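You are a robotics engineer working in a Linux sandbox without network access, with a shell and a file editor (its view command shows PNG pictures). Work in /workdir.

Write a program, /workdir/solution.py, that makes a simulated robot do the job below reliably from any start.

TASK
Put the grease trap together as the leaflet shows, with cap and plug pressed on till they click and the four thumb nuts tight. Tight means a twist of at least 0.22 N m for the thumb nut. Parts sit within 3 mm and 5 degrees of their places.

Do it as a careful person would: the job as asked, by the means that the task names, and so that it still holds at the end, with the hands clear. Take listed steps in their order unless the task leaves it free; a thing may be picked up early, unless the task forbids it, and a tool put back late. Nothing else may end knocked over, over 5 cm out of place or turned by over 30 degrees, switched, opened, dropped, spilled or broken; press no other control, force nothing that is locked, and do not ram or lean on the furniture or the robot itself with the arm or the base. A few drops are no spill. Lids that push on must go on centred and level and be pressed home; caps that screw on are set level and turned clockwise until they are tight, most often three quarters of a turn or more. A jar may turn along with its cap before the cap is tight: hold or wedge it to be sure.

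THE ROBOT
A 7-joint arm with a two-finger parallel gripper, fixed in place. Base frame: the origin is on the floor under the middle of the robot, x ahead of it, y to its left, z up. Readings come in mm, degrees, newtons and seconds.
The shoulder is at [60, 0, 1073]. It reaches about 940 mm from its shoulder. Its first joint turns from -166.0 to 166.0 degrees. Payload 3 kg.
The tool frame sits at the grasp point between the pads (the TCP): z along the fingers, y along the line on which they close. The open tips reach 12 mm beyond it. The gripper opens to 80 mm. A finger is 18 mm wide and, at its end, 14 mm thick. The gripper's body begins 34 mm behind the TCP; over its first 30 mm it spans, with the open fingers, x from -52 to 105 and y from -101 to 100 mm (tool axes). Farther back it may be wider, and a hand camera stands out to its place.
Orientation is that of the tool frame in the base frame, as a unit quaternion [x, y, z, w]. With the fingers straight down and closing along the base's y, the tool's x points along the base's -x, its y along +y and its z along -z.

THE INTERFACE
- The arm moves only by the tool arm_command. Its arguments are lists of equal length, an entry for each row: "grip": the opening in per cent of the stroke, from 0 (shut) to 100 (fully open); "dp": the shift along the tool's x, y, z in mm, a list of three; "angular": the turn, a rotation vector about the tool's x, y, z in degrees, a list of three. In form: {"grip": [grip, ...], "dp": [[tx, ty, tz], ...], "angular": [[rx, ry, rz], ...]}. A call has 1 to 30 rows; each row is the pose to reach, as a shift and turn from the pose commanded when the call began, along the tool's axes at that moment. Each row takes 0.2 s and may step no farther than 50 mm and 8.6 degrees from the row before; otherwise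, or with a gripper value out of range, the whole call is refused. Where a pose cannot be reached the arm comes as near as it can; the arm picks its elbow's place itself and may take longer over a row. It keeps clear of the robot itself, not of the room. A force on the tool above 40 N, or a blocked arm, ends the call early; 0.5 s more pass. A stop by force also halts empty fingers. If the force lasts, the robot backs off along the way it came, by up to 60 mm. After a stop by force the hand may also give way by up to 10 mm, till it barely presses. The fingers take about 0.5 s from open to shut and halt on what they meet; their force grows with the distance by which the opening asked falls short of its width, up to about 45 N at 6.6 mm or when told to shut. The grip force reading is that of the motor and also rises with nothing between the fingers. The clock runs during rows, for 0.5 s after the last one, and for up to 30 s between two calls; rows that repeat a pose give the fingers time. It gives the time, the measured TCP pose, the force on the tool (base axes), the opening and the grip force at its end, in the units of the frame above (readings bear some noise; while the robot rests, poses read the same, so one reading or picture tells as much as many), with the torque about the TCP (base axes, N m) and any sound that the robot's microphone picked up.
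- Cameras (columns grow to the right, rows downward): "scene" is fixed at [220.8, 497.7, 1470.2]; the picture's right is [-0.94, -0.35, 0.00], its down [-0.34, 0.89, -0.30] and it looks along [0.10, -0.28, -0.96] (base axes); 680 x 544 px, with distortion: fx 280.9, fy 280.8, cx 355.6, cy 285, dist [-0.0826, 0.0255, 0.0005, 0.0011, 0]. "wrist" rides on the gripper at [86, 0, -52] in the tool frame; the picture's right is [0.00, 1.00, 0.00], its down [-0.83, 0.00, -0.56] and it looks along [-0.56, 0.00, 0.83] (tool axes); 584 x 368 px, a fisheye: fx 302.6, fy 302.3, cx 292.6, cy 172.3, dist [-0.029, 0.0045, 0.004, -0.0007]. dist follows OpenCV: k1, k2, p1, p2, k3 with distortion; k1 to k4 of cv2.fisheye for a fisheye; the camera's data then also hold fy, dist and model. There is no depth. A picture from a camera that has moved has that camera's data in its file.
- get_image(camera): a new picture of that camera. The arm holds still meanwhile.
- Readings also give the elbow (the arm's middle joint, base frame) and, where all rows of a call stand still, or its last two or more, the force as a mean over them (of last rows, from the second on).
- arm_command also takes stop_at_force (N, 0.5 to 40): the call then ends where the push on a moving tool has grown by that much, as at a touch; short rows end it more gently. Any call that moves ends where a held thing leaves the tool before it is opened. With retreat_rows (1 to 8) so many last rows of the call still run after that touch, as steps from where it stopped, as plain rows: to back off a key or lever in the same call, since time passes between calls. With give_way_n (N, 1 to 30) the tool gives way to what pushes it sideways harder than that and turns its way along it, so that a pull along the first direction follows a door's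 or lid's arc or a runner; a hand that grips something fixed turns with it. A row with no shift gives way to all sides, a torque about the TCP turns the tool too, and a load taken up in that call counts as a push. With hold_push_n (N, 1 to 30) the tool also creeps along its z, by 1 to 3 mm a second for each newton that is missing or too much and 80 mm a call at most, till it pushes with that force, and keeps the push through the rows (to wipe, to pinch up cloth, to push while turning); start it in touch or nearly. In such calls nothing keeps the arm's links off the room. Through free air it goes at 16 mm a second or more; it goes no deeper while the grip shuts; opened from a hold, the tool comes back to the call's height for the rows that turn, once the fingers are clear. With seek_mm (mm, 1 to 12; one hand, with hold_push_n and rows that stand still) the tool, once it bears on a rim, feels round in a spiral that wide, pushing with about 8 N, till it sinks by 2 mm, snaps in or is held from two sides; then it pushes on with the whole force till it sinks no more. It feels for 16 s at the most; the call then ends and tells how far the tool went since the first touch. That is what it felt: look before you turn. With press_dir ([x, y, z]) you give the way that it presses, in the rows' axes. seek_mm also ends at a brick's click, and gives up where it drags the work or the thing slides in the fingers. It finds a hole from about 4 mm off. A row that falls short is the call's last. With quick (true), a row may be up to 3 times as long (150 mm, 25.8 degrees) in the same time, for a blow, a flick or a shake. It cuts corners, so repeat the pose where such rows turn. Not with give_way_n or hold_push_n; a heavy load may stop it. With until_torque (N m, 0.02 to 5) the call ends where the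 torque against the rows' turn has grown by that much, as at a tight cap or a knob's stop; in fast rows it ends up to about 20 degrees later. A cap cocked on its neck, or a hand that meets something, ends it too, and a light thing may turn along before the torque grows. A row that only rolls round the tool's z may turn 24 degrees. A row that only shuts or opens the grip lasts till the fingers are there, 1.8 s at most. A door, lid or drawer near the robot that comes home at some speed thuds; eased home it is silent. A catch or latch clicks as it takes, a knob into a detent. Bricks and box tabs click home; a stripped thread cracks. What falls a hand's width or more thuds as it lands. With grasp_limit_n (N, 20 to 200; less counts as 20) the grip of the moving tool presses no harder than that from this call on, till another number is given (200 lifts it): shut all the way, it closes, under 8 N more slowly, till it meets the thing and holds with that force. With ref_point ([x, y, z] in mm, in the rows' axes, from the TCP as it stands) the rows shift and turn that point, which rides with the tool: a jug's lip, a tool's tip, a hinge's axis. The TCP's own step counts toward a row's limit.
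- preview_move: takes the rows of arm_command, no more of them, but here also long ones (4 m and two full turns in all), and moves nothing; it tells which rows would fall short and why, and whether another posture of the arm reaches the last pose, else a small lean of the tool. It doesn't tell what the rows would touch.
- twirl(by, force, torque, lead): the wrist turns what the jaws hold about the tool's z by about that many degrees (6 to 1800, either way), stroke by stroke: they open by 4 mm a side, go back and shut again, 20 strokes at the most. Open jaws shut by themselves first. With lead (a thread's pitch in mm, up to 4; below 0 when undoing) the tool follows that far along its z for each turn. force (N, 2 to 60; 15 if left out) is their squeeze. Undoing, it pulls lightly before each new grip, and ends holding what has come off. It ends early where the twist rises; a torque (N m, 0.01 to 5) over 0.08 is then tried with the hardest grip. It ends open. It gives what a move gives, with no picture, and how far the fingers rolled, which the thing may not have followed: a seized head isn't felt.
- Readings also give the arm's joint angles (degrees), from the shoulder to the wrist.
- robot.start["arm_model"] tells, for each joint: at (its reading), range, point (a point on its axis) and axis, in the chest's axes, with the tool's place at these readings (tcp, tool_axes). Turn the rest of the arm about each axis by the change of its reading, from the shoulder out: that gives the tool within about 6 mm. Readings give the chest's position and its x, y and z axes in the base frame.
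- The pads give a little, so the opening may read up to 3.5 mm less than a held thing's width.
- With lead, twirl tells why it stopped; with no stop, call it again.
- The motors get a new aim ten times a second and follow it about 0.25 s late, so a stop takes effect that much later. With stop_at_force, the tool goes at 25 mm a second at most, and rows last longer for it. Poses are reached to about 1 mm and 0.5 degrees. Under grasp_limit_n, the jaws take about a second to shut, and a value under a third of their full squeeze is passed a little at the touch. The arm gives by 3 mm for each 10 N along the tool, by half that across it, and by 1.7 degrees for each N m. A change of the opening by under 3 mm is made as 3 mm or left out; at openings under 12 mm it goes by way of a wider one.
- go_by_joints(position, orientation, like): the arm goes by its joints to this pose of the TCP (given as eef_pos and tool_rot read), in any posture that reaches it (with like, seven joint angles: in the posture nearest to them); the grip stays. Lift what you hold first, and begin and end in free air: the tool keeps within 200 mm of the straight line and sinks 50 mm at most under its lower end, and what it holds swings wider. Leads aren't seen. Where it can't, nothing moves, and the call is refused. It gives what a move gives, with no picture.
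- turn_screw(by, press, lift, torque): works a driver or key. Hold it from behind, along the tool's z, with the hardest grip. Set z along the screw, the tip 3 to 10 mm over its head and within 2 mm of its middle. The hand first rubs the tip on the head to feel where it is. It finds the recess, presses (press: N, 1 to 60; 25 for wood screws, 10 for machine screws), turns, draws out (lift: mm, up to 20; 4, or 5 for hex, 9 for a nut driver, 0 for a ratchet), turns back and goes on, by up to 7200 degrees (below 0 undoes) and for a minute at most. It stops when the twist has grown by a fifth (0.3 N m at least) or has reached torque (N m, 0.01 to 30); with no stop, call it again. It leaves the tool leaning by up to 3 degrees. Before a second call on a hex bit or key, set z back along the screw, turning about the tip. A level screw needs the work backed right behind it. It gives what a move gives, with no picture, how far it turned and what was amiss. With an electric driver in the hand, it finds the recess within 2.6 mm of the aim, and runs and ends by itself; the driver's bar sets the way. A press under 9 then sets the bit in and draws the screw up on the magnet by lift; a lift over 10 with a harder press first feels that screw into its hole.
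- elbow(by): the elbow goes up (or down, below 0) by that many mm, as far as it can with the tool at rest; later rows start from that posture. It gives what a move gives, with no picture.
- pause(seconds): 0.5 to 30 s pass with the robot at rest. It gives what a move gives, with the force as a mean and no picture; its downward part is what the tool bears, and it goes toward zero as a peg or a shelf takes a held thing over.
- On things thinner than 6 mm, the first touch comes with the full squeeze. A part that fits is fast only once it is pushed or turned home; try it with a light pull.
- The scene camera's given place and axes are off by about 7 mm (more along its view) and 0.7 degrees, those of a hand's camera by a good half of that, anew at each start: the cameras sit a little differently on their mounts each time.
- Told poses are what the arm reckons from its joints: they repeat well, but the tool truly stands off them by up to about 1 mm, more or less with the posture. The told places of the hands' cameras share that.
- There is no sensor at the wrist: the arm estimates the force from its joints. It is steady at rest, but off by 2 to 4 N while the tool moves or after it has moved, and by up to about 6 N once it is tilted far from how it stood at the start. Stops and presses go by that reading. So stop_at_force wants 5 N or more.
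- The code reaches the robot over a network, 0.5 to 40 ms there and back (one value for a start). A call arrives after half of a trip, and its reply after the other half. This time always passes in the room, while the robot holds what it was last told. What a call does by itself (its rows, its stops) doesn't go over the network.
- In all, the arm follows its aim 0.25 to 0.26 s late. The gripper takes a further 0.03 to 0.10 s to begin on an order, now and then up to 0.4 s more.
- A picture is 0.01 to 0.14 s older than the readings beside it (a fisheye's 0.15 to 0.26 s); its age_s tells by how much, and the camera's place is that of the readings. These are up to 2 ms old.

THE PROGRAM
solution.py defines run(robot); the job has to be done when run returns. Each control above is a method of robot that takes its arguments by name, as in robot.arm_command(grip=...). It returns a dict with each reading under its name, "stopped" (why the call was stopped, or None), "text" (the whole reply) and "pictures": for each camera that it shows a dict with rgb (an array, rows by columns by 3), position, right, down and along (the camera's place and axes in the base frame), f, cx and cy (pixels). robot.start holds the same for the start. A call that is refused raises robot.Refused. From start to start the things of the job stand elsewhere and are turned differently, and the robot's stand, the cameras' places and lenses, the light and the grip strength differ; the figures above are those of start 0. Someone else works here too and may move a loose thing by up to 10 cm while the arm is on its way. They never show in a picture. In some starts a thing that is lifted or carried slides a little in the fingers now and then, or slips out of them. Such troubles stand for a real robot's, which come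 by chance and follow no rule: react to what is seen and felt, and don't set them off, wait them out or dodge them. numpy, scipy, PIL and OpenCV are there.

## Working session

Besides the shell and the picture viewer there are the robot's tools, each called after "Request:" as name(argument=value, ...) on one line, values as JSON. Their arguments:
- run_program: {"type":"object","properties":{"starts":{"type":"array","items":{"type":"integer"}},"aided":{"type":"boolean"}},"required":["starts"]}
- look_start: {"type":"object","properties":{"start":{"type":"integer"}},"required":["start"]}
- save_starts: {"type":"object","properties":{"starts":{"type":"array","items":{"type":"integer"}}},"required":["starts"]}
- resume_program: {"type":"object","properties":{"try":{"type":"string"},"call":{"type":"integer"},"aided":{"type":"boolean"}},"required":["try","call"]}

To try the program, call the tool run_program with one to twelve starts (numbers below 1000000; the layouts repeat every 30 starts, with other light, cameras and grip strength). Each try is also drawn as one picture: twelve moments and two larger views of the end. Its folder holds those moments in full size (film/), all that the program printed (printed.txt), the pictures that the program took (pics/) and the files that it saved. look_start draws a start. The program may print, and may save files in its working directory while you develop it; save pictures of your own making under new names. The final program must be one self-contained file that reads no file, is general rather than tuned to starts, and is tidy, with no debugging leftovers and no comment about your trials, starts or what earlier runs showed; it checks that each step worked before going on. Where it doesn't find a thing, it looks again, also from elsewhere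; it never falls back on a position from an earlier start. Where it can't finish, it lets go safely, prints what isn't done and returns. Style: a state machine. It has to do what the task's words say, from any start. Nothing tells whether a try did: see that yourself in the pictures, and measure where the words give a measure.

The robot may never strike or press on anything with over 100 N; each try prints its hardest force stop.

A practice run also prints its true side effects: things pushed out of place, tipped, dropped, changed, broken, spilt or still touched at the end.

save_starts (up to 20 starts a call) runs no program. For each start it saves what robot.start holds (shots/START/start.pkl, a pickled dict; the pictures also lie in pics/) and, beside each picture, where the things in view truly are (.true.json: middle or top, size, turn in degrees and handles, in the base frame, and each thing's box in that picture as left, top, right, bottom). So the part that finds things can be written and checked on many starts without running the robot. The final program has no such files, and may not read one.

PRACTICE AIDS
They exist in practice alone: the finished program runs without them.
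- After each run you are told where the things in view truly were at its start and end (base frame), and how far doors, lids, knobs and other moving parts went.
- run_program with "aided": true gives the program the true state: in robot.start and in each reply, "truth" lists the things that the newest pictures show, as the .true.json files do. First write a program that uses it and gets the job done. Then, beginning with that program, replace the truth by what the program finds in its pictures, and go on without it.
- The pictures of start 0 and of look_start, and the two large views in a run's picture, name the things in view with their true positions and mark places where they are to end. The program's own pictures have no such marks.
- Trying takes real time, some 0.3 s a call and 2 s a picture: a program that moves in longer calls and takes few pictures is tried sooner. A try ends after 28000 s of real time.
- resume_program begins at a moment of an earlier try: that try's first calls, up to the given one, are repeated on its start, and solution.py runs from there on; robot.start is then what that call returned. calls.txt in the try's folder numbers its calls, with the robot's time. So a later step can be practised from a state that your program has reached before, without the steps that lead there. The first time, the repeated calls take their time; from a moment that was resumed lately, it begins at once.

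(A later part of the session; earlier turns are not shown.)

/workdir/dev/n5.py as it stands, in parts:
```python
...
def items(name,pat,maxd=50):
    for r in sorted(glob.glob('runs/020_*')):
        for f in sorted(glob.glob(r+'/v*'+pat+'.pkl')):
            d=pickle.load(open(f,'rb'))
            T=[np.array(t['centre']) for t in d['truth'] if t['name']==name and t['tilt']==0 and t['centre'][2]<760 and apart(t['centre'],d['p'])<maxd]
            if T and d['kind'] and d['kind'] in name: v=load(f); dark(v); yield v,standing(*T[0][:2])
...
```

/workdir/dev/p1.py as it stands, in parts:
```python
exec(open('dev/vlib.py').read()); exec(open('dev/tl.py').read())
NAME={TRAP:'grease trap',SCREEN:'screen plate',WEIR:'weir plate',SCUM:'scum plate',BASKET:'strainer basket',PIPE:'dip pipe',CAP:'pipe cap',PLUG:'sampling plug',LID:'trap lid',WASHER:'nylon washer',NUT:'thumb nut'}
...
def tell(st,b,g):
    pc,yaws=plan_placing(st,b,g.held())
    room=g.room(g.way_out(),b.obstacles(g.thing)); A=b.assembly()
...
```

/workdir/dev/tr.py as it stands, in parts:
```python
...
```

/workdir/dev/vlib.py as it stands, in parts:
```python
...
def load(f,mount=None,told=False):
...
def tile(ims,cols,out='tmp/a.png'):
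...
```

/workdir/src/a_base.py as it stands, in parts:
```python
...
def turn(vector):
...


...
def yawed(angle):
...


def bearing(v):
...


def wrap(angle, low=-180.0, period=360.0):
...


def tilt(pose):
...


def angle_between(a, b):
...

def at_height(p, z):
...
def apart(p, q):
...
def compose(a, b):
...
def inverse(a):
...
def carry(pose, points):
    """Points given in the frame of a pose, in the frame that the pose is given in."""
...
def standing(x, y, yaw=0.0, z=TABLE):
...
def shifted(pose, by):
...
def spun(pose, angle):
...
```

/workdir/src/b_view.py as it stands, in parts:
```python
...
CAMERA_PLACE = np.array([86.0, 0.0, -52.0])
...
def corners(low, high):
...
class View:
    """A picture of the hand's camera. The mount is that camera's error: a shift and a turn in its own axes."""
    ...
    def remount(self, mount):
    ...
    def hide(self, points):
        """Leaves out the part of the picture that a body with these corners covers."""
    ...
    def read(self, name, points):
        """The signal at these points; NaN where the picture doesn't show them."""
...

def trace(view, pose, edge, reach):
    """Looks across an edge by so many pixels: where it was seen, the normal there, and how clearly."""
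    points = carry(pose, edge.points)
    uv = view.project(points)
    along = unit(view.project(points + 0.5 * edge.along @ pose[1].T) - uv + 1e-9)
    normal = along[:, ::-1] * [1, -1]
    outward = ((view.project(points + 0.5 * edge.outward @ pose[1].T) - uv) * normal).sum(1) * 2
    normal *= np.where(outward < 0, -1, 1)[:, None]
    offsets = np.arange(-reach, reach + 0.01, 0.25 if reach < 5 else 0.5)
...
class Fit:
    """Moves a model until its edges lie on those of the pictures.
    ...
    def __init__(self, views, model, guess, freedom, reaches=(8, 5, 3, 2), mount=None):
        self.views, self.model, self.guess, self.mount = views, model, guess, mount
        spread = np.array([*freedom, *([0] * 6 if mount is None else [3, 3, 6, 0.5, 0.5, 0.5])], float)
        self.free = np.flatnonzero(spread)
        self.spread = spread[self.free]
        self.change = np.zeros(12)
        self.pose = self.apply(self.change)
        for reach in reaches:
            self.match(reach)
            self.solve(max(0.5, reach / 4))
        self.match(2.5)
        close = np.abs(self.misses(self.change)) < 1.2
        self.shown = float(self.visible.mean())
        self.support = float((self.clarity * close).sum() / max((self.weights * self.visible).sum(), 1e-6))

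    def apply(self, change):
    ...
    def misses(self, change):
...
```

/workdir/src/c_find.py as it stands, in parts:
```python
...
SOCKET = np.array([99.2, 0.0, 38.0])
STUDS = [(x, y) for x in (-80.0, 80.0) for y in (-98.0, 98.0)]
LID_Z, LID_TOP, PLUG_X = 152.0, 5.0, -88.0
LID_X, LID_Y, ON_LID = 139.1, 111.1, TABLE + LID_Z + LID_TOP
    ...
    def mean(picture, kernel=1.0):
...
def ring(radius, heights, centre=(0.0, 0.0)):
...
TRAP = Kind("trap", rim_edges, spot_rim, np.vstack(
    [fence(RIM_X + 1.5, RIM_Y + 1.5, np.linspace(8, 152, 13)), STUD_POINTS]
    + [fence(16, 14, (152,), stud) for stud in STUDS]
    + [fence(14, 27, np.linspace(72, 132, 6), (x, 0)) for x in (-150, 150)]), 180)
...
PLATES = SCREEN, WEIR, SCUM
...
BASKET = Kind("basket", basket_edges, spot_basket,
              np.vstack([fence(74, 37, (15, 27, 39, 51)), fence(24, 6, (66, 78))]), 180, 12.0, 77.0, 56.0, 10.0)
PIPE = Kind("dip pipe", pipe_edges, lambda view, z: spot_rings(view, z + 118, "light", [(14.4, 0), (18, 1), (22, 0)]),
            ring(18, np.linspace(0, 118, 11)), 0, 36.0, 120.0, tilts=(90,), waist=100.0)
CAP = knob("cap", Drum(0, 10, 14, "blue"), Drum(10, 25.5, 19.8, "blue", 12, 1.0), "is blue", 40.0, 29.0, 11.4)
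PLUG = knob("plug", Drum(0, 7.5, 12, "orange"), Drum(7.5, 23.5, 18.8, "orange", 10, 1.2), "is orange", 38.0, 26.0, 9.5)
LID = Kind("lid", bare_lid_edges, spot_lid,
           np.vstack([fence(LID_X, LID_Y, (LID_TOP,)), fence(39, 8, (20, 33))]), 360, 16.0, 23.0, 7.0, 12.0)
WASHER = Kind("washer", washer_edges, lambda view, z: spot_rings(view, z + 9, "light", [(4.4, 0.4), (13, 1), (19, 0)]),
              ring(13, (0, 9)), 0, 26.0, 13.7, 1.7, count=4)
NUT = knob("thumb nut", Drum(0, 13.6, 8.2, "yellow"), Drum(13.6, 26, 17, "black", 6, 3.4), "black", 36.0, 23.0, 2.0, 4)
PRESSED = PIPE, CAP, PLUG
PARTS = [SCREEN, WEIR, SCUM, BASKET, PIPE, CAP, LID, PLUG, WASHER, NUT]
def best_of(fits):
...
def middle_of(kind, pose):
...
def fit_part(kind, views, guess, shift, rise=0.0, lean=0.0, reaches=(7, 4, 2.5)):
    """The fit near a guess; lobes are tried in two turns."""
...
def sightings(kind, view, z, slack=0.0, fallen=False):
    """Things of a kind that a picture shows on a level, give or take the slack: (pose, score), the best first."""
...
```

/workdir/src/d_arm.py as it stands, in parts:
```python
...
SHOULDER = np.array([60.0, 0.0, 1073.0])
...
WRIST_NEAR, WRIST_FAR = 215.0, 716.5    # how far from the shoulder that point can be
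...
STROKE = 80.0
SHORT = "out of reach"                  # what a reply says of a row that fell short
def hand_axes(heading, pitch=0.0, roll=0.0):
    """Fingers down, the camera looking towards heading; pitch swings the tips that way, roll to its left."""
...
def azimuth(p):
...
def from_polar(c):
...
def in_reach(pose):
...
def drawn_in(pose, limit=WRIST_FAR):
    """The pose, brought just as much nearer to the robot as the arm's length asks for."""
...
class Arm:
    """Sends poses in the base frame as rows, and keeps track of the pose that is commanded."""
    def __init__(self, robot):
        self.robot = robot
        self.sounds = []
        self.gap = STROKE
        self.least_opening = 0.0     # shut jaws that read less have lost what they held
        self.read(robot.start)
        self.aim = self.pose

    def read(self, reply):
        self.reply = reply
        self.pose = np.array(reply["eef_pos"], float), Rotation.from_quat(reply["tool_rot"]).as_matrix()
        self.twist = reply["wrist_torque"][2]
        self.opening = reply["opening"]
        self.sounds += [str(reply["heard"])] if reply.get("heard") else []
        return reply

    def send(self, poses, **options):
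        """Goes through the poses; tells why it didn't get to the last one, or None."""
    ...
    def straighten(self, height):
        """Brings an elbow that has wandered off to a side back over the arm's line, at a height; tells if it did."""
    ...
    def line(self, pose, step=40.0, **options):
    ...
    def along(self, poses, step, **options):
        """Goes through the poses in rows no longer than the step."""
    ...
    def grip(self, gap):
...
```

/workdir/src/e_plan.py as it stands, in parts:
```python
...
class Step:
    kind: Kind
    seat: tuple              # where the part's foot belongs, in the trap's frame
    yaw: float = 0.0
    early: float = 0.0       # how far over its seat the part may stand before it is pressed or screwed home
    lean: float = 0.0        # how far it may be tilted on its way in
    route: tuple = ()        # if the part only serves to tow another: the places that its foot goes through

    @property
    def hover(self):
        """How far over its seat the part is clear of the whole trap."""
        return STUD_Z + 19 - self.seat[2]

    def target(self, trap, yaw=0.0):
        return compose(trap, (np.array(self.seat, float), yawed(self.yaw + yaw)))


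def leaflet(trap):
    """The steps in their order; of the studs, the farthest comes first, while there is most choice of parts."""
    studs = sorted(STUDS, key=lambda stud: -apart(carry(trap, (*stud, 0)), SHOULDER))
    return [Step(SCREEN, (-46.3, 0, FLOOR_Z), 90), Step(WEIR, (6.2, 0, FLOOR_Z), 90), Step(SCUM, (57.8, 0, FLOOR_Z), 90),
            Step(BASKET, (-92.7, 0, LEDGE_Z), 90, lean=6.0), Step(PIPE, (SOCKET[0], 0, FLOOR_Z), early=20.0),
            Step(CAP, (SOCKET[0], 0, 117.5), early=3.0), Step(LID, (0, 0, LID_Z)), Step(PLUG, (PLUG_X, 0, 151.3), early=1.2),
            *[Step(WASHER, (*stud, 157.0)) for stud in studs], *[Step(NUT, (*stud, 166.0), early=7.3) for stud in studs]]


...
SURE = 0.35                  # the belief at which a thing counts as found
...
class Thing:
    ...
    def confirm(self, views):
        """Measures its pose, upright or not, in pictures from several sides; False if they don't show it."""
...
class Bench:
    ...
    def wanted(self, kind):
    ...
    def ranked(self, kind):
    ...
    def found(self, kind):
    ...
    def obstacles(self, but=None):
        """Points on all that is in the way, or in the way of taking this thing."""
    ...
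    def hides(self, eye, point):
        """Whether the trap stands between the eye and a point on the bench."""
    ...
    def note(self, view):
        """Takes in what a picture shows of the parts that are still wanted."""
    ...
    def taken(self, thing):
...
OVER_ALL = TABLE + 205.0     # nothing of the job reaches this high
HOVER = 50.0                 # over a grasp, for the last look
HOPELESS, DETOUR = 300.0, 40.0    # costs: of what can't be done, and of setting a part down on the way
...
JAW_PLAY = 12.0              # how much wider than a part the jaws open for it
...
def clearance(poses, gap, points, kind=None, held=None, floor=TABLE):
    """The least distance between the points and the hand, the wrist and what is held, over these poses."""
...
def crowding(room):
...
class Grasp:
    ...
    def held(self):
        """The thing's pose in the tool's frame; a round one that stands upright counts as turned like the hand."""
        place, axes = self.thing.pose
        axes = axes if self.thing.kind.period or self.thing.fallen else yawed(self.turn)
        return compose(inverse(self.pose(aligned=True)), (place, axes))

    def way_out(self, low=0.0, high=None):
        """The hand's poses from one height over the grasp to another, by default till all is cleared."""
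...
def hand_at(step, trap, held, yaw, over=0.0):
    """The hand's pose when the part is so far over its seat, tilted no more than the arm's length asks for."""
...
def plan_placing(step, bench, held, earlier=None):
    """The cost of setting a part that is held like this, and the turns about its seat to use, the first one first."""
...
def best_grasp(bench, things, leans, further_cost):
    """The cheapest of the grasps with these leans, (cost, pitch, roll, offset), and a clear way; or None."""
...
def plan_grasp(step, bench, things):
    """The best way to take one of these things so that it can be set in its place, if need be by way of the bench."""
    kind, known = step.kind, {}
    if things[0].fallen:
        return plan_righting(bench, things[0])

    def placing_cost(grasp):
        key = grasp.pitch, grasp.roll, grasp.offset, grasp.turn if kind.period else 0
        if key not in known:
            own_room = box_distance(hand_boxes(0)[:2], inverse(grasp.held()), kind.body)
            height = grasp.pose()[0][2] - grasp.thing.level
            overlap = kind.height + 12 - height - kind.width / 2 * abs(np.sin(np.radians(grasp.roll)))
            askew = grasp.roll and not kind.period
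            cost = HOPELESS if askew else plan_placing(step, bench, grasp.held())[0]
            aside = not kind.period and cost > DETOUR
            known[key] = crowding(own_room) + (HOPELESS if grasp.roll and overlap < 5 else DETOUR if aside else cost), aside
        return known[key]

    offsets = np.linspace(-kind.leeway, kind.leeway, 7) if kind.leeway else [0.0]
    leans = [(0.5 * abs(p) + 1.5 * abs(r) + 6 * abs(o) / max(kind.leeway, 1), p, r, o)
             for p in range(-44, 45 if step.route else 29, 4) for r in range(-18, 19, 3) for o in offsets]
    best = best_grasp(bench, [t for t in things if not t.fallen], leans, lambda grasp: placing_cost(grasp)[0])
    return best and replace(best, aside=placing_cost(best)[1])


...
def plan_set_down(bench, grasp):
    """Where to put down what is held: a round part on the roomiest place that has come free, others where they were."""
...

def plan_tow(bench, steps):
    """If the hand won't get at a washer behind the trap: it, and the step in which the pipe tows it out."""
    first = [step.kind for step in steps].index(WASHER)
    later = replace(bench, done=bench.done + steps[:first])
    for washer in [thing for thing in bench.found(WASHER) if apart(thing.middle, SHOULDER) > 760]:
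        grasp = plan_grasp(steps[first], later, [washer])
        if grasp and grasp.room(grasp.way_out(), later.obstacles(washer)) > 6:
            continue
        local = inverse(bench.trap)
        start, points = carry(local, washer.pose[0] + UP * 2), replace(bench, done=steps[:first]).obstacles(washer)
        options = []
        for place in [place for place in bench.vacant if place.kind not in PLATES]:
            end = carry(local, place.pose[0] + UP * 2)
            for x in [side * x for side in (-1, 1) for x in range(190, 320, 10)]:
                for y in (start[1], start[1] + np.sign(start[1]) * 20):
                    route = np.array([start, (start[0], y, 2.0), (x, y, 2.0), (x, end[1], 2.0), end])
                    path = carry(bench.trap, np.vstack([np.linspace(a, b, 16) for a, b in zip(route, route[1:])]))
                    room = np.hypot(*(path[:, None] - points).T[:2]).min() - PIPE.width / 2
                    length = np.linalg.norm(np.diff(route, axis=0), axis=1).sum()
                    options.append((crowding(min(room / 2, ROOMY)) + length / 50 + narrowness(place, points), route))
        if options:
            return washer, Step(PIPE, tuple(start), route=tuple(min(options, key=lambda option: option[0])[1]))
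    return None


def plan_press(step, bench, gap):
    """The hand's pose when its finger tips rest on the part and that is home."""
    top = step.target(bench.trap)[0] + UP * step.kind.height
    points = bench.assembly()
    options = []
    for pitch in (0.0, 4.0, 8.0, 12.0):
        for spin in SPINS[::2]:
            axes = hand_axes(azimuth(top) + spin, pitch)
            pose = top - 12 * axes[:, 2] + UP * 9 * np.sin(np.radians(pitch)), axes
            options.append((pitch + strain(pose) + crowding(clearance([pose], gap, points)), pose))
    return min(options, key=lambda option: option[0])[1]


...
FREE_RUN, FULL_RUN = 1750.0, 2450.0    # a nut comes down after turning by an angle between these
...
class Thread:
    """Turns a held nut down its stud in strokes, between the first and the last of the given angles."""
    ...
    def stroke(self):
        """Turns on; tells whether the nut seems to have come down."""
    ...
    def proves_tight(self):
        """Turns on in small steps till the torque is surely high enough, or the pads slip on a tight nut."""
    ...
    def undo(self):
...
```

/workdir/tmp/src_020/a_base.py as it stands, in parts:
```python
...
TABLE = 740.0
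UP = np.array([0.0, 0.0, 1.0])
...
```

```bash
cd /workdir && python3 - <<'E'
import re
def sub(path,old,new,count=1):
    s=open(path).read(); assert s.count(old)>=1,(path,old[:60]); open(path,'w').write(s.replace(old,new,count))
# ---- view
sub('src/b_view.py','''        close = np.abs(self.misses(self.change)) < 1.2
        self.shown = float(self.visible.mean())
        self.support = float((self.clarity * close).sum() / max((self.weights * self.visible).sum(), 1e-6))
''','''        close = np.abs(self.misses(self.change)) < 1.2
        self.shown = float(self.visible.mean())
        self.support = float((self.clarity * close).sum() / max((self.weights * self.visible).sum(), 1e-6))
''')
sub('src/b_view.py','''def trace(view, pose, edge, reach):''','''def trace(view, pose, edge, reach):''')
open('src/b_view.py','a').write('''
    def support_in(self, view):
        return Fit([view], self.model, self.pose, [0.01] * 6, ()).support
''')
# ---- plan
P='src/e_plan.py'
sub(P,"    route: tuple = ()        # if the part only serves to tow another: the places that its foot goes through\n",
      "    tows: object = None      # the washer, if the pipe only serves to tow one\n")
sub(P,'''    """The steps in their order; of the studs, the farthest comes first, while there is most choice of parts."""
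    studs = sorted(STUDS, key=lambda stud: -apart(carry(trap, (*stud, 0)), SHOULDER))
''','''    """The steps in their order. The studs go crosswise, the farthest first, while there is most choice of parts."""
    studs = np.array(sorted(STUDS, key=lambda stud: -apart(carry(trap, (*stud, 0)), SHOULDER)))[[0, 3, 1, 2]]
''')
sub(P,'''        place, axes = self.thing.pose
        axes = axes if self.thing.kind.period or self.thing.fallen else yawed(self.turn)
        return compose(inverse(self.pose(aligned=True)), (place, axes))
''','''        pose, hold = self.thing.pose, UP * self.thing.kind.hold
        if not (self.thing.kind.period or self.thing.fallen):
            pose = carry(pose, hold) - hold, yawed(self.turn)
        return compose(inverse(self.pose(aligned=True)), pose)
''')
sub(P,"45 if step.route else 29","45 if step.tows else 29")
s=open(P).read()
a=s.index('def plan_tow('); b=s.index('def plan_press(')
s=s[:a]+'''def awkwardness(bench, washer):
    """A cost for taking this washer once the lid is on."""
    later = replace(bench, done=leaflet(bench.trap)[:-2 * len(STUDS)], things=bench.things + [washer])
    grasp = best_grasp(later, [washer], [(0.1 * abs(p), p, 0.0, 0.0) for p in range(-36, 29, 4)], lambda grasp: 0.0)
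    return crowding(grasp.room(grasp.way_out(), later.obstacles(washer))) + 0.1 * abs(grasp.pitch) if grasp else HOPELESS


def plan_towing(bench, washer, hand, held):
    """The hand's poses while the pipe draws a washer straight to a place near by where it will be easy to take."""
    (start, axes), points = compose(hand, held), bench.obstacles(washer)
    least, best = HOPELESS, [hand]
    for length in range(40, 270, 20):
        for shift in [yawed(azimuth(start) + way)[:, 0] * length for way in range(90, 271, 6)]:
            options = []
            for spin in (0, 20, -20):
                poses = [compose((start + shift * share, yawed(spin * share) @ axes), inverse(held))
                         for share in np.linspace(0, 1, length // 20 + 1)]
                cost = length / 40 + max(map(strain, poses))
                room = clearance(poses[::-1], PIPE.width, points, PIPE, held) if cost < least else 0.0
                options.append((cost + crowding(room), poses))
            cost, poses = min(options, key=lambda option: option[0])
            if cost < min(least, 25):
                cost += awkwardness(bench, Thing(WASHER, standing(*(start + shift)[:2]), 1.5))
                least, best = (cost, poses) if cost < least else (least, best)
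    return best


'''+s[b:]
open(P,'w').write(s)
E
cat > src/f_job.py <<'E'

# ---------------------------------------------------------------- the job

AWKWARD = 8.0                # a washer that would cost more to take is towed to a better place first


class Stuck(Exception):
    """The job can't be taken any further."""


def viewpoints(point, height, back):
    """Poses from which the hand's camera has a point in view, each from another side."""
    poses = []
    for spin in (0, 90, -60, 45, 135, -30, 180):
        ahead = yawed(azimuth(point) + spin)[:, 0]
        pose = drawn_in((at_height(point - back * ahead, height), hand_axes(bearing(ahead))), WRIST_FAR - 10)
        if in_reach(pose) and apart(pose[0], SHOULDER) > 280 and (point - pose[0]) @ ahead > back - 40:
            poses.append(pose)
    return poses or [from_polar([azimuth(point), 300, height, 180, 0, 0])]


class Job:
    """A state machine: each state is a method that does its share and returns the next state."""

    def __init__(self, robot):
        self.robot, self.arm, self.bench = robot, Arm(robot), Bench()
        self.mount = np.zeros(6)
        self.steps = []              # what is still to do
        self.tries = Counter()
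        self.views = []              # the pictures in which the trap, and later the part at hand, was measured
        self.grasp = None
        self.held = None             # the part's pose in the tool's frame, while it is in the hand
        self.yaws = None             # the held part's turns about its seat

    def run(self):
        state = self.survey
        try:
            while state:
                state = self.advance(state)
        except (Stuck, self.robot.Refused) as trouble:
            self.give_up(trouble)

    def advance(self, state):
        try:
            return state()
        except Slipped:
            return self.lost

    @property
    def step(self):
        return self.steps[0]

    @property
    def kind(self):
        return self.steps[0].kind

    def attempt(self, what, limit):
        """Counts the attempts at something within the present step, up to a limit."""
        key = what, *self.steps[:1]
        self.tries[key] += 1
        if self.tries[key] > limit:
            raise Stuck(f"{limit} attempts to {what} have failed")
        return self.tries[key]

    # ---- moving and looking

    def safe_height(self):
        return OVER_ALL + max(15.0, np.linalg.norm(self.held[0]) if self.held else 0.0)

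    def travel(self, pose, exactly=True):
        """Goes to a pose, passing over all that stands on the bench."""
        for extra in (0, 0, 50):
            stopped = self.arm.travel(pose, self.safe_height() + extra)
            if (stopped or not self.held) and self.arm.straighten(self.safe_height() + 55):
                stopped = self.arm.travel(pose, self.safe_height() + extra)
            if not stopped or (stopped == SHORT and not exactly):
                return
        raise Stuck("the arm's way is blocked")

    def look(self):
        picture = self.robot.get_image(camera="wrist")["pictures"]["wrist"]
        return View(picture, self.arm.pose[0], self.arm.opening, self.mount)

    def look_at(self, point, variant=0, height=1040.0, back=70.0):
        poses = viewpoints(point, max(height, self.safe_height()), back)
        poses = [pose for pose in poses if not self.bench.hides(carry(pose, CAMERA_PLACE), point)] or poses
        self.travel(poses[variant % len(poses)], exactly=False)
        return self.hide_held(self.look())

    def hide_held(self, view):
        if self.held:
            view.hide(carry(compose(view.tool, self.held), corners(*self.kind.extent + [[-3], [3]])))
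        return view

    def track_trap(self, view):
        """Corrects the trap's pose from a picture; False if that doesn't show it where it was."""
        edges, rise = (rim_edges, 0.0) if self.bench.wanted(LID) else (lid_edges, LID_Z)
        fit = Fit([view], edges, shifted(self.bench.trap, UP * rise), (2, 2, 0, 0, 0, 0.7), (5, 3, 2))
        if fit.support > 0.6 and fit.shown > 0.12:
            self.bench.trap = shifted(fit.pose, -UP * rise)
            return True
        return False

    def locate_trap(self):
        """Looks at the trap from above, and follows it if it has been moved."""
        for variant in range(6):
            old = self.bench.trap
            view = self.look_at(old[0], variant, 1060.0 + 40 * (variant > 0))
            kind, z = (TRAP, TABLE) if self.bench.wanted(LID) else (LID, TABLE + LID_Z)
            for (place, axes), score in sightings(kind, view, z, 0.0 if self.steps else 6.0):
                if score > 0.6 and apart(place, old[0]) < 170:
                    self.bench.trap = standing(*place[:2], wrap(bearing(axes[:, 0]), bearing(old[1][:, 0]) - 90, 180))
                    if not self.steps:
                        return
                    break
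            if self.track_trap(view) and apart(self.bench.trap[0], old[0]) < 5:
                return
        raise Stuck("the trap isn't to be seen")

    def measure(self, thing):
        """Looks at a loose thing from two sides; False if it isn't there."""
        self.views = [self.look_at(thing.middle, 2 * thing.visits + side) for side in (0, 1)]
        for view in self.views:
            self.bench.note(view)
        return thing.confirm(self.views) and thing in self.bench.things

    def measure_held(self, view):
        """Corrects the part's pose in the hand from a picture; False if it has slid too far to tell."""
        expected = compose(view.tool, self.held)
        if self.kind in (CAP, PLUG, WASHER, NUT):
            fit = Fit([view], hub_edges if self.kind is NUT else self.kind.edges, expected, (3, 1, 0, 0, 0, 0), (8, 5, 2.5))
            return fit.support > 0.4 and apart(fit.pose[0], expected[0]) < 3.0
        freedom = (4, 4, 4, 3, 3, 3) if self.kind is LID or self.grasp.roll else (4, 1, 4, 1, 4, 1)
        for tip, sag in [(t, s) for s in (0, 6) for t in (0, 4, -4, 9, -9)]:
            guess = compose(view.tool, compose((np.array([0.0, 0.0, sag]), turn([0, tip, 0])), self.held))
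            fit = Fit([view], self.kind.edges, guess, freedom, (10, 6, 4, 2.5))
            if fit.support > 0.68:
                self.held = compose(inverse(view.tool), fit.pose)
                return True
        return False

    def shows_seated(self, view, step):
        target = step.target(self.bench.trap)
        fit = fit_part(step.kind, [view], target, 1.0, 3.0)
        return fit.support > (0.35 if step.kind.period else 0.5) and np.linalg.norm(fit.pose[0] - target[0]) < 3.5

    def in_place(self, step):
        """Whether a picture from one of several sides shows a step's part on its seat."""
        for variant in range(3):
            view = self.look_at(step.target(self.bench.trap)[0], variant, 1010.0, 30.0)
            if step.kind is not LID and not self.track_trap(view):
                self.locate_trap()
            elif self.shows_seated(view, step):
                return True
        return False

    def over_seat(self):
        return compose(self.arm.pose, self.held)[0][2] - TABLE - self.step.seat[2]

    def let_go(self):
        self.arm.least_opening, self.held, self.yaws = 0.0, None, None
        self.arm.send([self.arm.pose])
        self.arm.grip(self.kind.width + JAW_PLAY)

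    def withdraw(self, grasp):
        self.arm.along([pose for pose in grasp.way_out() if pose[0][2] > self.arm.aim[0][2]] or [self.arm.aim], 20)

    # ---- states: getting to know the bench

    def survey(self):
        stations = [(a, 370) for a in (100, 70, 40, 10, -20)] + [(a, 600) for a in (-10, 20, 50, 80)]
        for angle, radius in 2 * stations:
            self.travel(from_polar([angle, radius, 1080, 0, 0, 0]), exactly=False)
            self.views.append(self.look())
            if len(self.views) >= 5:
                seen = [sighting for view in self.views[-5:] for sighting in sightings(TRAP, view, TABLE, 6.0)]
                pose, score = max(seen, key=lambda sighting: sighting[1], default=(None, 0.0))
                if score > 0.65:
                    self.bench.trap = standing(*pose[0][:2], bearing(pose[1][:, 0]))
                    return self.calibrate
        raise Stuck("the trap wasn't found")

    def calibrate(self):
        """Finds the camera's error and the trap's pose together, from views all round the empty trap."""
        self.attempt("measure the trap", 4)
        centre, views = self.bench.trap[0], []
        for spin, back, height in ((90, 60, 1060), (-90, 60, 1060), (0, 60, 1060), (0, 0, 965)):
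            ahead = yawed(azimuth(centre) + spin)[:, 0]
            pose = at_height(centre - back * ahead, height), hand_axes(bearing(ahead))
            self.travel(drawn_in(pose, WRIST_FAR - 4), exactly=False)
            views.append(self.look())
        rough = Fit(views, rim_edges, self.bench.trap, (9, 9, 0, 0, 0, 3), (14, 9, 6, 4, 3), np.zeros(6))
        ends = [spun(rough.pose, angle) for angle in (0, 180)]
        socket = ring(20.7, [SOCKET[2]], SOCKET)
        blue = [np.mean([np.nan_to_num(view.read("is blue", carry(end, socket)[None])) for view in views]) for end in ends]
        fit = Fit(views, empty_trap_edges, ends[np.argmax(blue)], (9, 9, 0, 0, 0, 3), (10, 6, 4, 3, 2), np.zeros(6))
        if np.ptp(blue) < 0.15 or min(map(fit.support_in, views)) < 0.5:
            self.locate_trap()
            return self.calibrate
        self.mount, self.bench.trap = fit.change[6:], fit.pose
        for view in self.views + views[:3]:
            view.remount(self.mount)
            self.bench.note(view)
        self.steps = leaflet(self.bench.trap)
        return self.find

    def search(self):
        """Looks over the bench, place by place, till a new part of the wanted kind shows, upright or not."""
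        bench, variant = self.bench, self.attempt("search for it", 3) - 1
        bench.astray.add(self.kind)
        places = [from_polar([azimuth(bench.trap[0]) + a, r, TABLE, 0, 0, 0])[0] for r in (400, 620, 800) for a in (-50, -25, 0, 22, 44)]
        places += list(carry(bench.trap, [(0, 0, LID_Z), (210, 0, 0), (-210, 0, 0), (0, 160, 0), (0, -160, 0)]))
        while places:
            places.sort(key=lambda place: apart(place, self.arm.pose[0]))
            bench.note(self.look_at(places.pop(0), variant))
            if any(thing.belief > SURE and not thing.visits for thing in bench.ranked(self.kind)):
                return self.find
        for thing in bench.things:
            thing.visits = 0
        return self.find

    def gather(self):
        """While the pipe is still loose: has it tow out any washer that lies too far behind the trap for the hand."""
        bench = self.bench
        if self.attempt("gather the washers", 4) == 1:
            for side in (-100, 100):
                bench.note(self.look_at(bench.trap[0] + yawed(azimuth(bench.trap[0])) @ [180, side, 0]))
        for washer in bench.found(WASHER) if self.tries["gather the washers", self.step] < 4 else []:
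            far = apart(washer.middle, SHOULDER) > 760
            if far and self.measure(washer) and awkwardness(bench, washer) > AWKWARD:
                self.steps.insert(0, Step(PIPE, tuple(carry(inverse(bench.trap), washer.pose[0] + 3 * UP)), tows=washer))
                break
        return self.bring if self.held else self.find

    # ---- states: fetching a part

    def find(self):
        """Picks one of the wanted parts, those on the lid first and fallen ones last, and plans how to take it."""
        fresh = [thing for thing in self.bench.ranked(self.kind) if thing.visits < 4]
        things = [thing for thing in fresh[:self.bench.wanted(self.kind)] if thing.belief > SURE]
        if not things and (not fresh or self.attempt("follow a faint sighting", 18) % 6 == 1):
            return self.search
        self.attempt("find it", 30)
        things = [t for t in things if t.level >= ON_LID] or [t for t in things if not t.fallen] or things or fresh[:1]
        choice = plan_grasp(self.step, self.bench, things) if len(things) > 1 else None
        thing = choice.thing if choice else things[0]
        self.grasp = plan_grasp(self.step, self.bench, [thing]) if self.measure(thing) else None
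        return self.approach if self.grasp else self.find

    def approach(self):
        """Goes down to just over the part, and looks whether it is still there."""
        thing, way = self.grasp.thing, self.grasp.way_out(HOVER)
        self.arm.gap = self.kind.width + JAW_PLAY
        self.travel(way[-1], exactly=False)
        if self.arm.along(way[::-1], 12, stop_at_force=12):
            return self.back_off
        view, play = self.look(), float(tilt(thing.pose) > 0.1)
        fit = fit_part(self.kind, [view] + (self.views if self.kind in PLATES else []), thing.pose, 5.0, 2 * play, 5 * play)
        if fit.support_in(view) < 0.5 or apart(fit.pose[0], thing.pose[0]) > 7:
            return self.back_off
        thing.pose = fit.pose
        return self.take

    def take(self):
        arm, grasp, kind = self.arm, self.grasp, self.kind
        way, skew = grasp.way_out(0.0, HOVER), np.sin(np.radians(grasp.roll))
        if arm.along(way[::-1], 4, stop_at_force=10):
            return self.back_off
        arm.grip(0.0)
        if not max(kind.width - 5, kind.width / 2) < arm.opening < kind.width + 2.5 + 25 * abs(skew):
            self.let_go()
            return self.back_off
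        arm.least_opening, arm.sounds = kind.width / 2, []
        place, axes = grasp.held()
        self.held = place - (arm.pose[0] - way[0][0]) @ way[0][1] * [1, 0, 1], axes
        self.bench.taken(grasp.thing)
        # Jaws that lean sideways tilt a plate; the hand yields by as much, so that its stand stays where it is.
        give = -kind.hold * skew * (kind in PLATES) * at_height(way[0][1][:, 1], 0.0)
        way, rest = ([drawn_in(shifted(pose, give)) for pose in part] for part in (way, grasp.way_out(HOVER)))
        stopped = arm.along(way, 8) or arm.along(rest, 25)
        return self.set_down if grasp.aside or stopped not in (None, SHORT) else self.bring

    def back_off(self):
        self.grasp.thing.failed.append(self.grasp.pose())
        self.bench.astray.add(self.kind)
        self.withdraw(self.grasp)
        return self.find

    def set_down(self):
        """Stands the part on the bench, to take it afresh."""
        self.stand_on_bench()
        self.attempt("get a good hold of it", 8)
        self.locate_trap()
        return self.find

    def stand_on_bench(self):
        arm, kind, plan = self.arm, self.kind, plan_set_down(self.bench, self.grasp)
        if kind.period:
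            way = [compose(pose, compose(plan.held(), inverse(self.held))) for pose in plan.way_out()]
        else:
            lowest = carry(compose(plan.pose(), self.held), kind.body)[:, 2].min()
            way = [shifted(pose, UP * (plan.thing.level - lowest)) for pose in plan.way_out()]
        way = [drawn_in(pose) for pose in way]
        if arm.aim[0][2] > way[-1][0][2] - 5 or apart(arm.aim[0], way[0][0]) > 100:
            self.travel(way[-1], exactly=False)
        way = [pose for pose in way[::-1] if pose[0][2] <= arm.aim[0][2] + 1] or [arm.aim]
        if not arm.along(way[:-2] or [arm.aim], 12, stop_at_force=10):
            arm.along(way[-2:] + [shifted(way[-1], -UP * 4)], 3, stop_at_force=7)
        middle = middle_of(kind, compose(arm.pose, self.held))
        self.let_go()
        self.bench.things.append(Thing(kind, plan.thing.pose if kind.period else standing(*middle[:2], z=plan.thing.level), 1.5))
        self.withdraw(plan)

    def lost(self):
        """The part has slipped out of the fingers: it may have fallen onto its seat, or onto the bench."""
        where = self.arm.pose[0]
        self.let_go()
        self.attempt("keep hold of it", 5)
        self.bench.astray.add(self.kind)
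        if apart(where, self.grasp.thing.pose[0]) < 90:
            self.withdraw(self.grasp)
        if apart(where, self.step.target(self.bench.trap)[0]) < 70:
            return self.retake if self.step.early or self.step.tows else self.check
        self.bench.note(self.look_at(at_height(where, TABLE)))
        return self.find

    def retake(self):
        """Takes hold again of a part that has stopped short of its place; if it isn't there, it has fallen off."""
        self.attempt("fit it", 4)
        step, bench = self.step, self.bench
        target = step.target(bench.trap)
        self.views = [self.look_at(target[0], side, 1040.0, 30.0) for side in (0, 1)]
        fits = [fit_part(step.kind, self.views, shifted(target, UP * over), 6.0, 6.0, 5.0) for over in np.arange(0, step.hover, 11)]
        fit = best_of(fits)
        bench.astray.add(step.kind)
        for view in self.views:
            bench.note(view)
        if fit.support < 0.55:
            return self.find
        bench.things.append(Thing(step.kind, fit.pose, 1.5))
        self.grasp = plan_grasp(step, bench, bench.things[-1:])
        return self.approach if self.grasp else self.find

    # ---- states: fitting a part

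    def hand(self, over):
        return hand_at(self.step, self.bench.trap, self.held, self.yaws[0], over)

    def can_place(self):
        cost, self.yaws = plan_placing(self.step, self.bench, self.held, None if self.yaws is None else self.yaws[0])
        return cost < 100

    def bring(self):
        """Holds the part over its seat, and looks at how it sits in the hand and where the trap is."""
        if not self.can_place():
            return self.set_down
        self.travel(drawn_in(self.hand(self.step.hover)))
        view = self.look()
        may_retake = self.kind not in PLATES and self.tries["get a good hold of it", self.step] < 4
        if not self.measure_held(view) and may_retake:
            return self.set_down
        if self.kind is not LID and not self.step.tows and not self.track_trap(self.hide_held(view)):
            self.locate_trap()
        if self.kind is NUT and not (self.shows_seated(view, self.washer_step()) or self.in_place(self.washer_step())):
            return self.step_back
        if not self.can_place():
            return self.set_down
        hover = drawn_in(self.hand(self.step.hover))
        if apart(hover[0], self.arm.aim[0]) > 12 or angle_between(hover, self.arm.aim) > 8:
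            self.travel(hover)
        self.arm.line(hover, 4)
        return self.tow if self.step.tows else self.insert

    def washer_step(self):
        return next(step for step in self.bench.done if step.kind is WASHER and step.seat[:2] == self.step.seat[:2])

    def step_back(self):
        """The washer has left the nut's stud: puts the nut down, to fit the washer again first."""
        self.stand_on_bench()
        self.attempt("keep its washer on the stud", 3)
        self.steps.insert(0, self.washer_step())
        self.bench.done.remove(self.step)
        self.bench.astray.add(WASHER)
        self.bench.note(self.look_at(self.step.target(self.bench.trap)[0]))
        return self.find

    def tow(self):
        """Feels the pipe down over the washer, and draws that along."""
        arm, washer, start = self.arm, self.step.tows, self.hand(0.0)
        route = plan_towing(self.bench, washer, start, self.held)
        arm.line(shifted(start, UP * 14), 12, stop_at_force=10)
        for offset in [0 * UP] + [yawed(angle + 18 * r)[:, 0] * r for r in (1.8, 3.4) for angle in range(0, 360, 60)]:
            arm.along([shifted(start, offset + UP * 11), shifted(start, offset - UP)], 2, stop_at_force=6)
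            if self.over_seat() < 2.5:
                arm.along([shifted(pose, offset) for pose in route], 8, stop_at_force=12)
                washer.pose = standing(*compose(arm.pose, self.held)[0][:2])
                break
            arm.line(shifted(arm.aim, UP * 5), 3)
        arm.line(drawn_in(shifted(arm.aim, UP * 30)), 8)
        self.steps.pop(0)
        self.yaws = None
        return self.gather

    def seated(self):
        """Whether the held part is down; a plate that has slid in the fingers gets there sooner than expected."""
        play = 22.0 if self.kind in PLATES else {NUT: 1.6, CAP: 3.0, PLUG: 3.0}.get(self.kind, 5.0)
        return self.over_seat() < self.step.early + play

    def push_down(self, force):
        if not self.seated():
            self.arm.line(shifted(self.arm.aim, UP * (self.step.early - 4 - self.over_seat())), 3, stop_at_force=force)

    def insert(self):
        step, arm = self.step, self.arm
        arm.along([self.hand(step.hover - 10), self.hand(step.early - 4)], 3, stop_at_force=8)
        self.push_down(8)
        if not self.seated():
            arm.send([arm.aim] * 5, hold_push_n=8, seek_mm=4, press_dir=(-UP @ arm.aim[1]).tolist())
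            self.push_down(6)
        if self.kind in PLATES and not self.seated() and self.over_seat() < 105:
            arm.grip(self.kind.width + JAW_PLAY)    # a plate that is askew in its guides comes straight when it is let go
            arm.grip(0.0)
            self.push_down(8)
        if self.kind is NUT:
            return self.screw if 4.5 < self.over_seat() < 11.5 else self.draw_out
        return self.release if self.seated() else self.draw_out

    def draw_out(self):
        self.arm.line(drawn_in(shifted(self.arm.aim, UP * (self.step.hover - self.over_seat()))), 8)
        count = self.attempt("seat it", 6)
        if self.kind is LID or (self.kind not in PLATES and count % 2 == 0):
            return self.set_down
        self.locate_trap()
        return self.bring

    def release(self):
        self.let_go()
        self.arm.line(drawn_in(shifted(self.arm.aim, UP * 30)), 10)
        return self.press if self.kind in PRESSED else self.check

    def press(self):
        """Pushes the part home with the finger tips, harder each time; a cap or a plug has to click."""
        arm, gap = self.arm, 14.0 if self.kind is PIPE else 0.0
        home = plan_press(self.step, self.bench, gap)
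        above = drawn_in(shifted(home, UP * (self.step.early + 10)))
        pushes = (lambda: arm.along([shifted(home, -UP * 14)], 1.2, stop_at_force=30),
                  lambda: arm.send([arm.aim] * 15, hold_push_n=30),
                  lambda: arm.send([shifted(home, -UP * 18)] * 2))
        arm.gap = gap
        self.travel(above)
        for push in pushes:
            arm.along([shifted(home, UP * (self.step.early + 3))], 4, stop_at_force=10)
            push()
            down = arm.pose[0][2] - home[0][2] < 2.5
            arm.line(above, 8)
            if down and (self.kind is PIPE or {"snap", "click"} & set(arm.sounds)):
                return self.check
        return self.retake

    def screw(self):
        place, axes = self.step.target(self.bench.trap)
        nut = Thread(self.arm, self.held, bearing(axes[:, 0]) + self.yaws, place[2])
        felt = nut.stroke()
        on_thread = self.over_seat() < 9.4
        while on_thread and not (felt and nut.proves_tight()):
            if nut.turned > FULL_RUN + 700:
                self.let_go()
                raise Stuck("it won't come tight")
            felt = nut.stroke()
        if on_thread and nut.turned > FREE_RUN - 400:
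            return self.release
        nut.undo()
        return self.draw_out

    def check(self):
        if not self.in_place(self.step):
            return self.retake
        self.bench.done.append(self.steps.pop(0))
        for thing in self.bench.things:
            thing.visits = 0
        return self.finish if not self.steps else self.gather if self.kind is PIPE else self.find

    def finish(self):
        self.clear_hand()
        print("The grease trap is together.")

    def clear_hand(self):
        self.arm.line(drawn_in(shifted(self.arm.aim, UP * max(1080 - self.arm.aim[0][2], 0.0))), 30)

    def give_up(self, trouble):
        try:
            if self.held:
                self.stand_on_bench()
            self.clear_hand()
        except (Stuck, Slipped, self.robot.Refused):
            self.arm.grip(STROKE)
        left = [step.kind.name for step in self.steps if not step.tows] or ["all parts"]
        print(f"Not finished ({left[0]}: {trouble}). Not fitted: {', '.join(left)}.")


def run(robot):
    Job(robot).run()
E
grep -rh "heard" runs/022_start100/printed.txt runs/020_start92/printed.txt | cut -c1-200 | head -5; grep -h "sounds" runs/020*/printed.txt | sed 's/.*sounds//' | sort | uniq -c
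```

```text
heard: snap
      >> 365.6 [496.2 567.  895.5] [-1.5 -3.4 27.2] open 0.0 ['heard: snap']
      >> 452.8 [363.  699.8 927.6] [-1.9 -8.5 26.7] open 0.0 ['heard: snap']
     10  ['snap', 'thud']
     83  ['snap']
     84  []
```

```bash
cd /workdir && python3 - <<'E'
def sub(path,old,new,count=1):
    s=open(path).read(); assert s.count(old)>=1,(path,old[:60]); open(path,'w').write(s.replace(old,new,count))
sub('src/d_arm.py','        self.sounds = []\n','        self.sounds = ""             # what the microphone has picked up\n')
sub('src/d_arm.py','''self.sounds += [str(reply["heard"])] if reply.get("heard") else []''','''self.sounds += str(reply.get("heard") or "")''')
sub('src/f_job.py','kind.width / 2, []','kind.width / 2, ""')
sub('src/f_job.py','''{"snap", "click"} & set(arm.sounds)''','''"snap" in arm.sounds or "click" in arm.sounds''')
E
cat > dev/f4.py <<'E'
exec(open('dev/vlib.py').read())
KN={k.name:k for k in PARTS}
from collections import defaultdict
R=defaultdict(list)
for f in sorted(glob.glob('runs/020*/v*_check.pkl'))+sorted(glob.glob('runs/020*/v*_bring.pkl')):
    v=load(f); d=v.d; k=KN[d['kind']]; trap=d['trap']; tag=f[14:-4]
    steps=leaflet(trap); st=min((s for s in steps if s.kind is k),key=lambda s:apart(s.seat,d['seat']))
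    lid=steps.index(st)>6
    def tr():
        fit=Fit([v],lid_edges if lid else rim_edges,shifted(trap,UP*LID_Z*lid),(2,2,0,0,0,.7),(5,3,2))
        return shifted(fit.pose,-UP*LID_Z*lid) if fit.support>.6 else trap
    def sup(s,t):
        fit=fit_part(s.kind,[v],s.target(t),1.,3.); return round(fit.support,2),round(np.linalg.norm(fit.pose[0]-s.target(t)[0]),1),round(fit.shown,2),tag
    if 'check' in f:
        t=tr() if k is not LID else trap
        R['check '+k.name].append(sup(st,t))
        if k is BASKET: R['neg pipe'].append(sup(steps[4],t))
        if k is PIPE: R['neg cap'].append(sup(steps[5],t))
        if k is LID: R['neg plug'].append(sup(steps[7],t))
        if k is PLUG: R['neg washer']+=[x for x in (sup(s,t) for s in steps[8:12]) if x[2]>.8]
        if k is WASHER: R['neg nut'].append(sup(steps[steps.index(st)+4],t))
    elif d['held'] is not None:
        exp=compose(v.tool,d['held'])
        if k in (CAP,PLUG,WASHER,NUT):
            fit=Fit([v],hub_edges if k is NUT else k.edges,exp,(3,1,0,0,0,0),(8,5,2.5)); R['held '+k.name].append((round(fit.support,2),round(apart(fit.pose[0],exp[0]),1),round(fit.shown,2),tag))
        elif k is PIPE:
            fit=Fit([v],k.edges,exp,(4,1,4,1,4,1),(10,6,4,2.5)); R['held '+k.name].append((round(fit.support,2),round(apart(fit.pose[0],exp[0]),1),round(fit.shown,2),tag))
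        if k in (NUT,WASHER):
            v.hide(carry(exp,corners(*k.extent+[[-3],[3]]))); t=tr()
            R['under '+k.name].append(sup(steps[steps.index(st)-4*(k is NUT)],t))
for k,L in R.items():
    L.sort(); print(k,len(L),'med',L[len(L)//2][0],'maxd',max(x[1] for x in L),*[' '.join(map(str,x))+';' for x in (L[-4:] if k.startswith('neg') or k=='under washer' else L[:5])])
E
python3 dev/f4.py
```

```text
check screen plate 12 med 0.45 maxd 2.3 0.42 1.0 0.96 118/v017_check; 0.43 0.5 1.0 93/v016_check; 0.43 0.6 1.0 105/v016_check; 0.43 1.2 1.0 112/v016_check; 0.44 0.7 1.0 94/v016_check;
check weir plate 12 med 0.46 maxd 1.9 0.36 1.5 1.0 93/v020_check; 0.42 0.4 0.95 118/v021_check; 0.44 0.8 1.0 94/v020_check; 0.44 1.0 1.0 117/v020_check; 0.44 1.2 1.0 91/v020_check;
check scum plate 14 med 0.5 maxd 1.8 0.0 0.1 1.0 105/v037_check; 0.17 1.3 1.0 105/v038_check; 0.22 1.1 1.0 105/v036_check; 0.36 1.0 1.0 93/v024_check; 0.44 0.9 1.0 90/v024_check;
check basket 12 med 0.76 maxd 3.1 0.69 2.1 1.0 105/v102_check; 0.73 1.7 1.0 91/v028_check; 0.74 0.9 1.0 92/v028_check; 0.75 1.2 1.0 93/v028_check; 0.75 1.7 1.0 100/v029_check;
neg pipe 12 med 0.06 maxd 6.0 0.07 0.8 1.0 92/v028_check; 0.07 1.5 1.0 118/v040_check; 0.07 6.0 1.0 100/v029_check; 0.08 1.9 1.0 105/v102_check;
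check dip pipe 12 med 0.79 maxd 2.2 0.73 0.7 1.0 93/v032_check; 0.74 2.2 1.0 118/v044_check; 0.75 0.7 1.0 115/v029_check; 0.78 0.7 1.0 90/v032_check; 0.78 1.6 1.0 100/v033_check;
neg cap 12 med 0.06 maxd 2.3 0.14 1.0 1.0 115/v029_check; 0.17 1.7 1.0 117/v038_check; 0.22 1.9 1.0 92/v032_check; 0.32 2.2 1.0 93/v032_check;
check cap 12 med 0.99 maxd 1.8 0.93 1.5 1.0 91/v036_check; 0.94 1.5 1.0 118/v048_check; 0.95 1.0 1.0 93/v036_check; 0.96 0.8 1.0 90/v036_check; 0.97 1.2 1.0 112/v036_check;
check lid 11 med 0.9 maxd 1.5 0.81 1.2 0.52 115/v037_check; 0.82 0.6 0.6 93/v040_check; 0.85 0.8 0.64 90/v040_check; 0.88 0.7 0.8 110/v040_check; 0.88 1.2 0.77 92/v040_check;
neg plug 11 med 0.03 maxd 5.3 0.11 1.8 1.0 93/v040_check; 0.11 4.2 1.0 117/v046_check; 0.15 4.5 1.0 94/v040_check; 0.16 5.3 1.0 92/v040_check;
check washer 43 med 0.69 maxd 2.6 0.54 1.8 1.0 100/v051_check; 0.58 0.7 1.0 117/v053_check; 0.59 0.5 1.0 112/v052_check; 0.6 0.6 1.0 112/v048_check; 0.6 1.1 1.0 100/v055_check;
neg nut 43 med 0.11 maxd 4.2 0.22 2.4 1.0 110/v048_check; 0.26 1.5 1.0 92/v048_check; 0.29 1.2 1.0 91/v050_check; 0.32 1.3 1.0 100/v051_check;
check thumb nut 43 med 0.87 maxd 2.5 0.75 2.5 1.0 115/v063_check; 0.77 1.4 1.0 117/v073_check; 0.79 1.5 1.0 90/v064_check; 0.83 1.6 1.0 100/v075_check; 0.83 1.6 1.0 93/v125_check;
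check plug 8 med 1.0 maxd 2.2 0.96 1.7 1.0 92/v044_check; 0.98 1.7 1.0 105/v122_check; 0.98 1.8 1.0 110/v044_check; 0.99 1.7 1.0 112/v044_check; 1.0 1.0 1.0 91/v046_check;
neg washer 15 med 0.2 maxd 4.8 0.25 2.7 1.0 92/v044_check; 0.27 0.7 1.0 94/v044_check; 0.3 4.8 1.0 110/v044_check; 0.34 1.5 0.96 110/v044_check;
held dip pipe 12 med 0.92 maxd 1.5 0.82 0.5 0.72 110/v031_bring; 0.83 0.5 0.74 118/v043_bring; 0.85 0.5 0.73 112/v031_bring; 0.86 0.2 0.71 90/v031_bring; 0.86 0.9 0.72 105/v105_bring;
held cap 12 med 0.54 maxd 1.2 0.45 1.0 0.64 100/v036_bring; 0.47 1.2 0.63 92/v035_bring; 0.51 0.7 0.63 94/v035_bring; 0.52 0.4 0.41 117/v041_bring; 0.53 0.6 0.64 93/v035_bring;
held plug 10 med 0.77 maxd 1.2 0.46 0.4 0.71 110/v043_bring; 0.52 0.2 0.69 94/v043_bring; 0.56 1.0 0.38 117/v049_bring; 0.61 1.0 0.69 115/v040_bring; 0.62 1.1 0.7 112/v043_bring;
held washer 45 med 0.67 maxd 3.3 0.47 1.2 0.65 100/v054_bring; 0.5 0.7 0.65 105/v129_bring; 0.5 1.4 0.65 91/v057_bring; 0.53 0.4 0.65 110/v051_bring; 0.53 1.1 0.65 91/v049_bring;
under washer 45 med 0.16 maxd 2.5 0.22 1.1 1.0 91/v049_bring; 0.22 1.4 0.87 90/v059_bring; 0.22 1.6 0.75 90/v055_bring; 0.28 1.6 1.0 105/v125_bring;
held thumb nut 45 med 0.9 maxd 3.2 0.65 2.6 1.0 112/v077_bring; 0.75 0.4 1.0 91/v118_bring; 0.75 0.4 1.0 93/v130_bring; 0.75 0.6 1.0 110/v071_bring; 0.75 0.9 1.0 91/v114_bring;
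under thumb nut 45 med 0.65 maxd 2.9 0.16 1.8 0.62 94/v078_bring; 0.17 1.3 0.73 91/v122_bring; 0.19 0.8 0.88 90/v107_bring; 0.37 0.3 1.0 92/v063_bring; 0.52 2.7 0.79 115/v076_bring;
```

```bash
cd /workdir && python3 dev/tr.py 020_start91 washer nut | tail -14; python3 - <<'E'
exec(open('dev/vlib.py').read())
ims=[]
for f in ('020_start91/v122_bring','020_start92/v063_bring','020_start105/v036_check','020_start93/v020_check'):
    v=load('runs/'+f+'.pkl'); ims.append(np.clip(v.rgb[:,:,::-1],0,255).astype(np.uint8))
tile(ims,2)
E
```

```text
v050_check nylon washer [367.0, 762.0, 902.0] tilt 0
v054_check nylon washer [480.0, 650.0, 902.0] tilt 0
v058_check nylon washer [228.0, 624.0, 902.0] tilt 0
v111_check thumb nut [366.0, 762.0, 919.0] tilt 0
v115_check thumb nut [480.0, 649.0, 919.0] tilt 0
v123_check thumb nut [341.0, 511.0, 919.0] tilt 0
```

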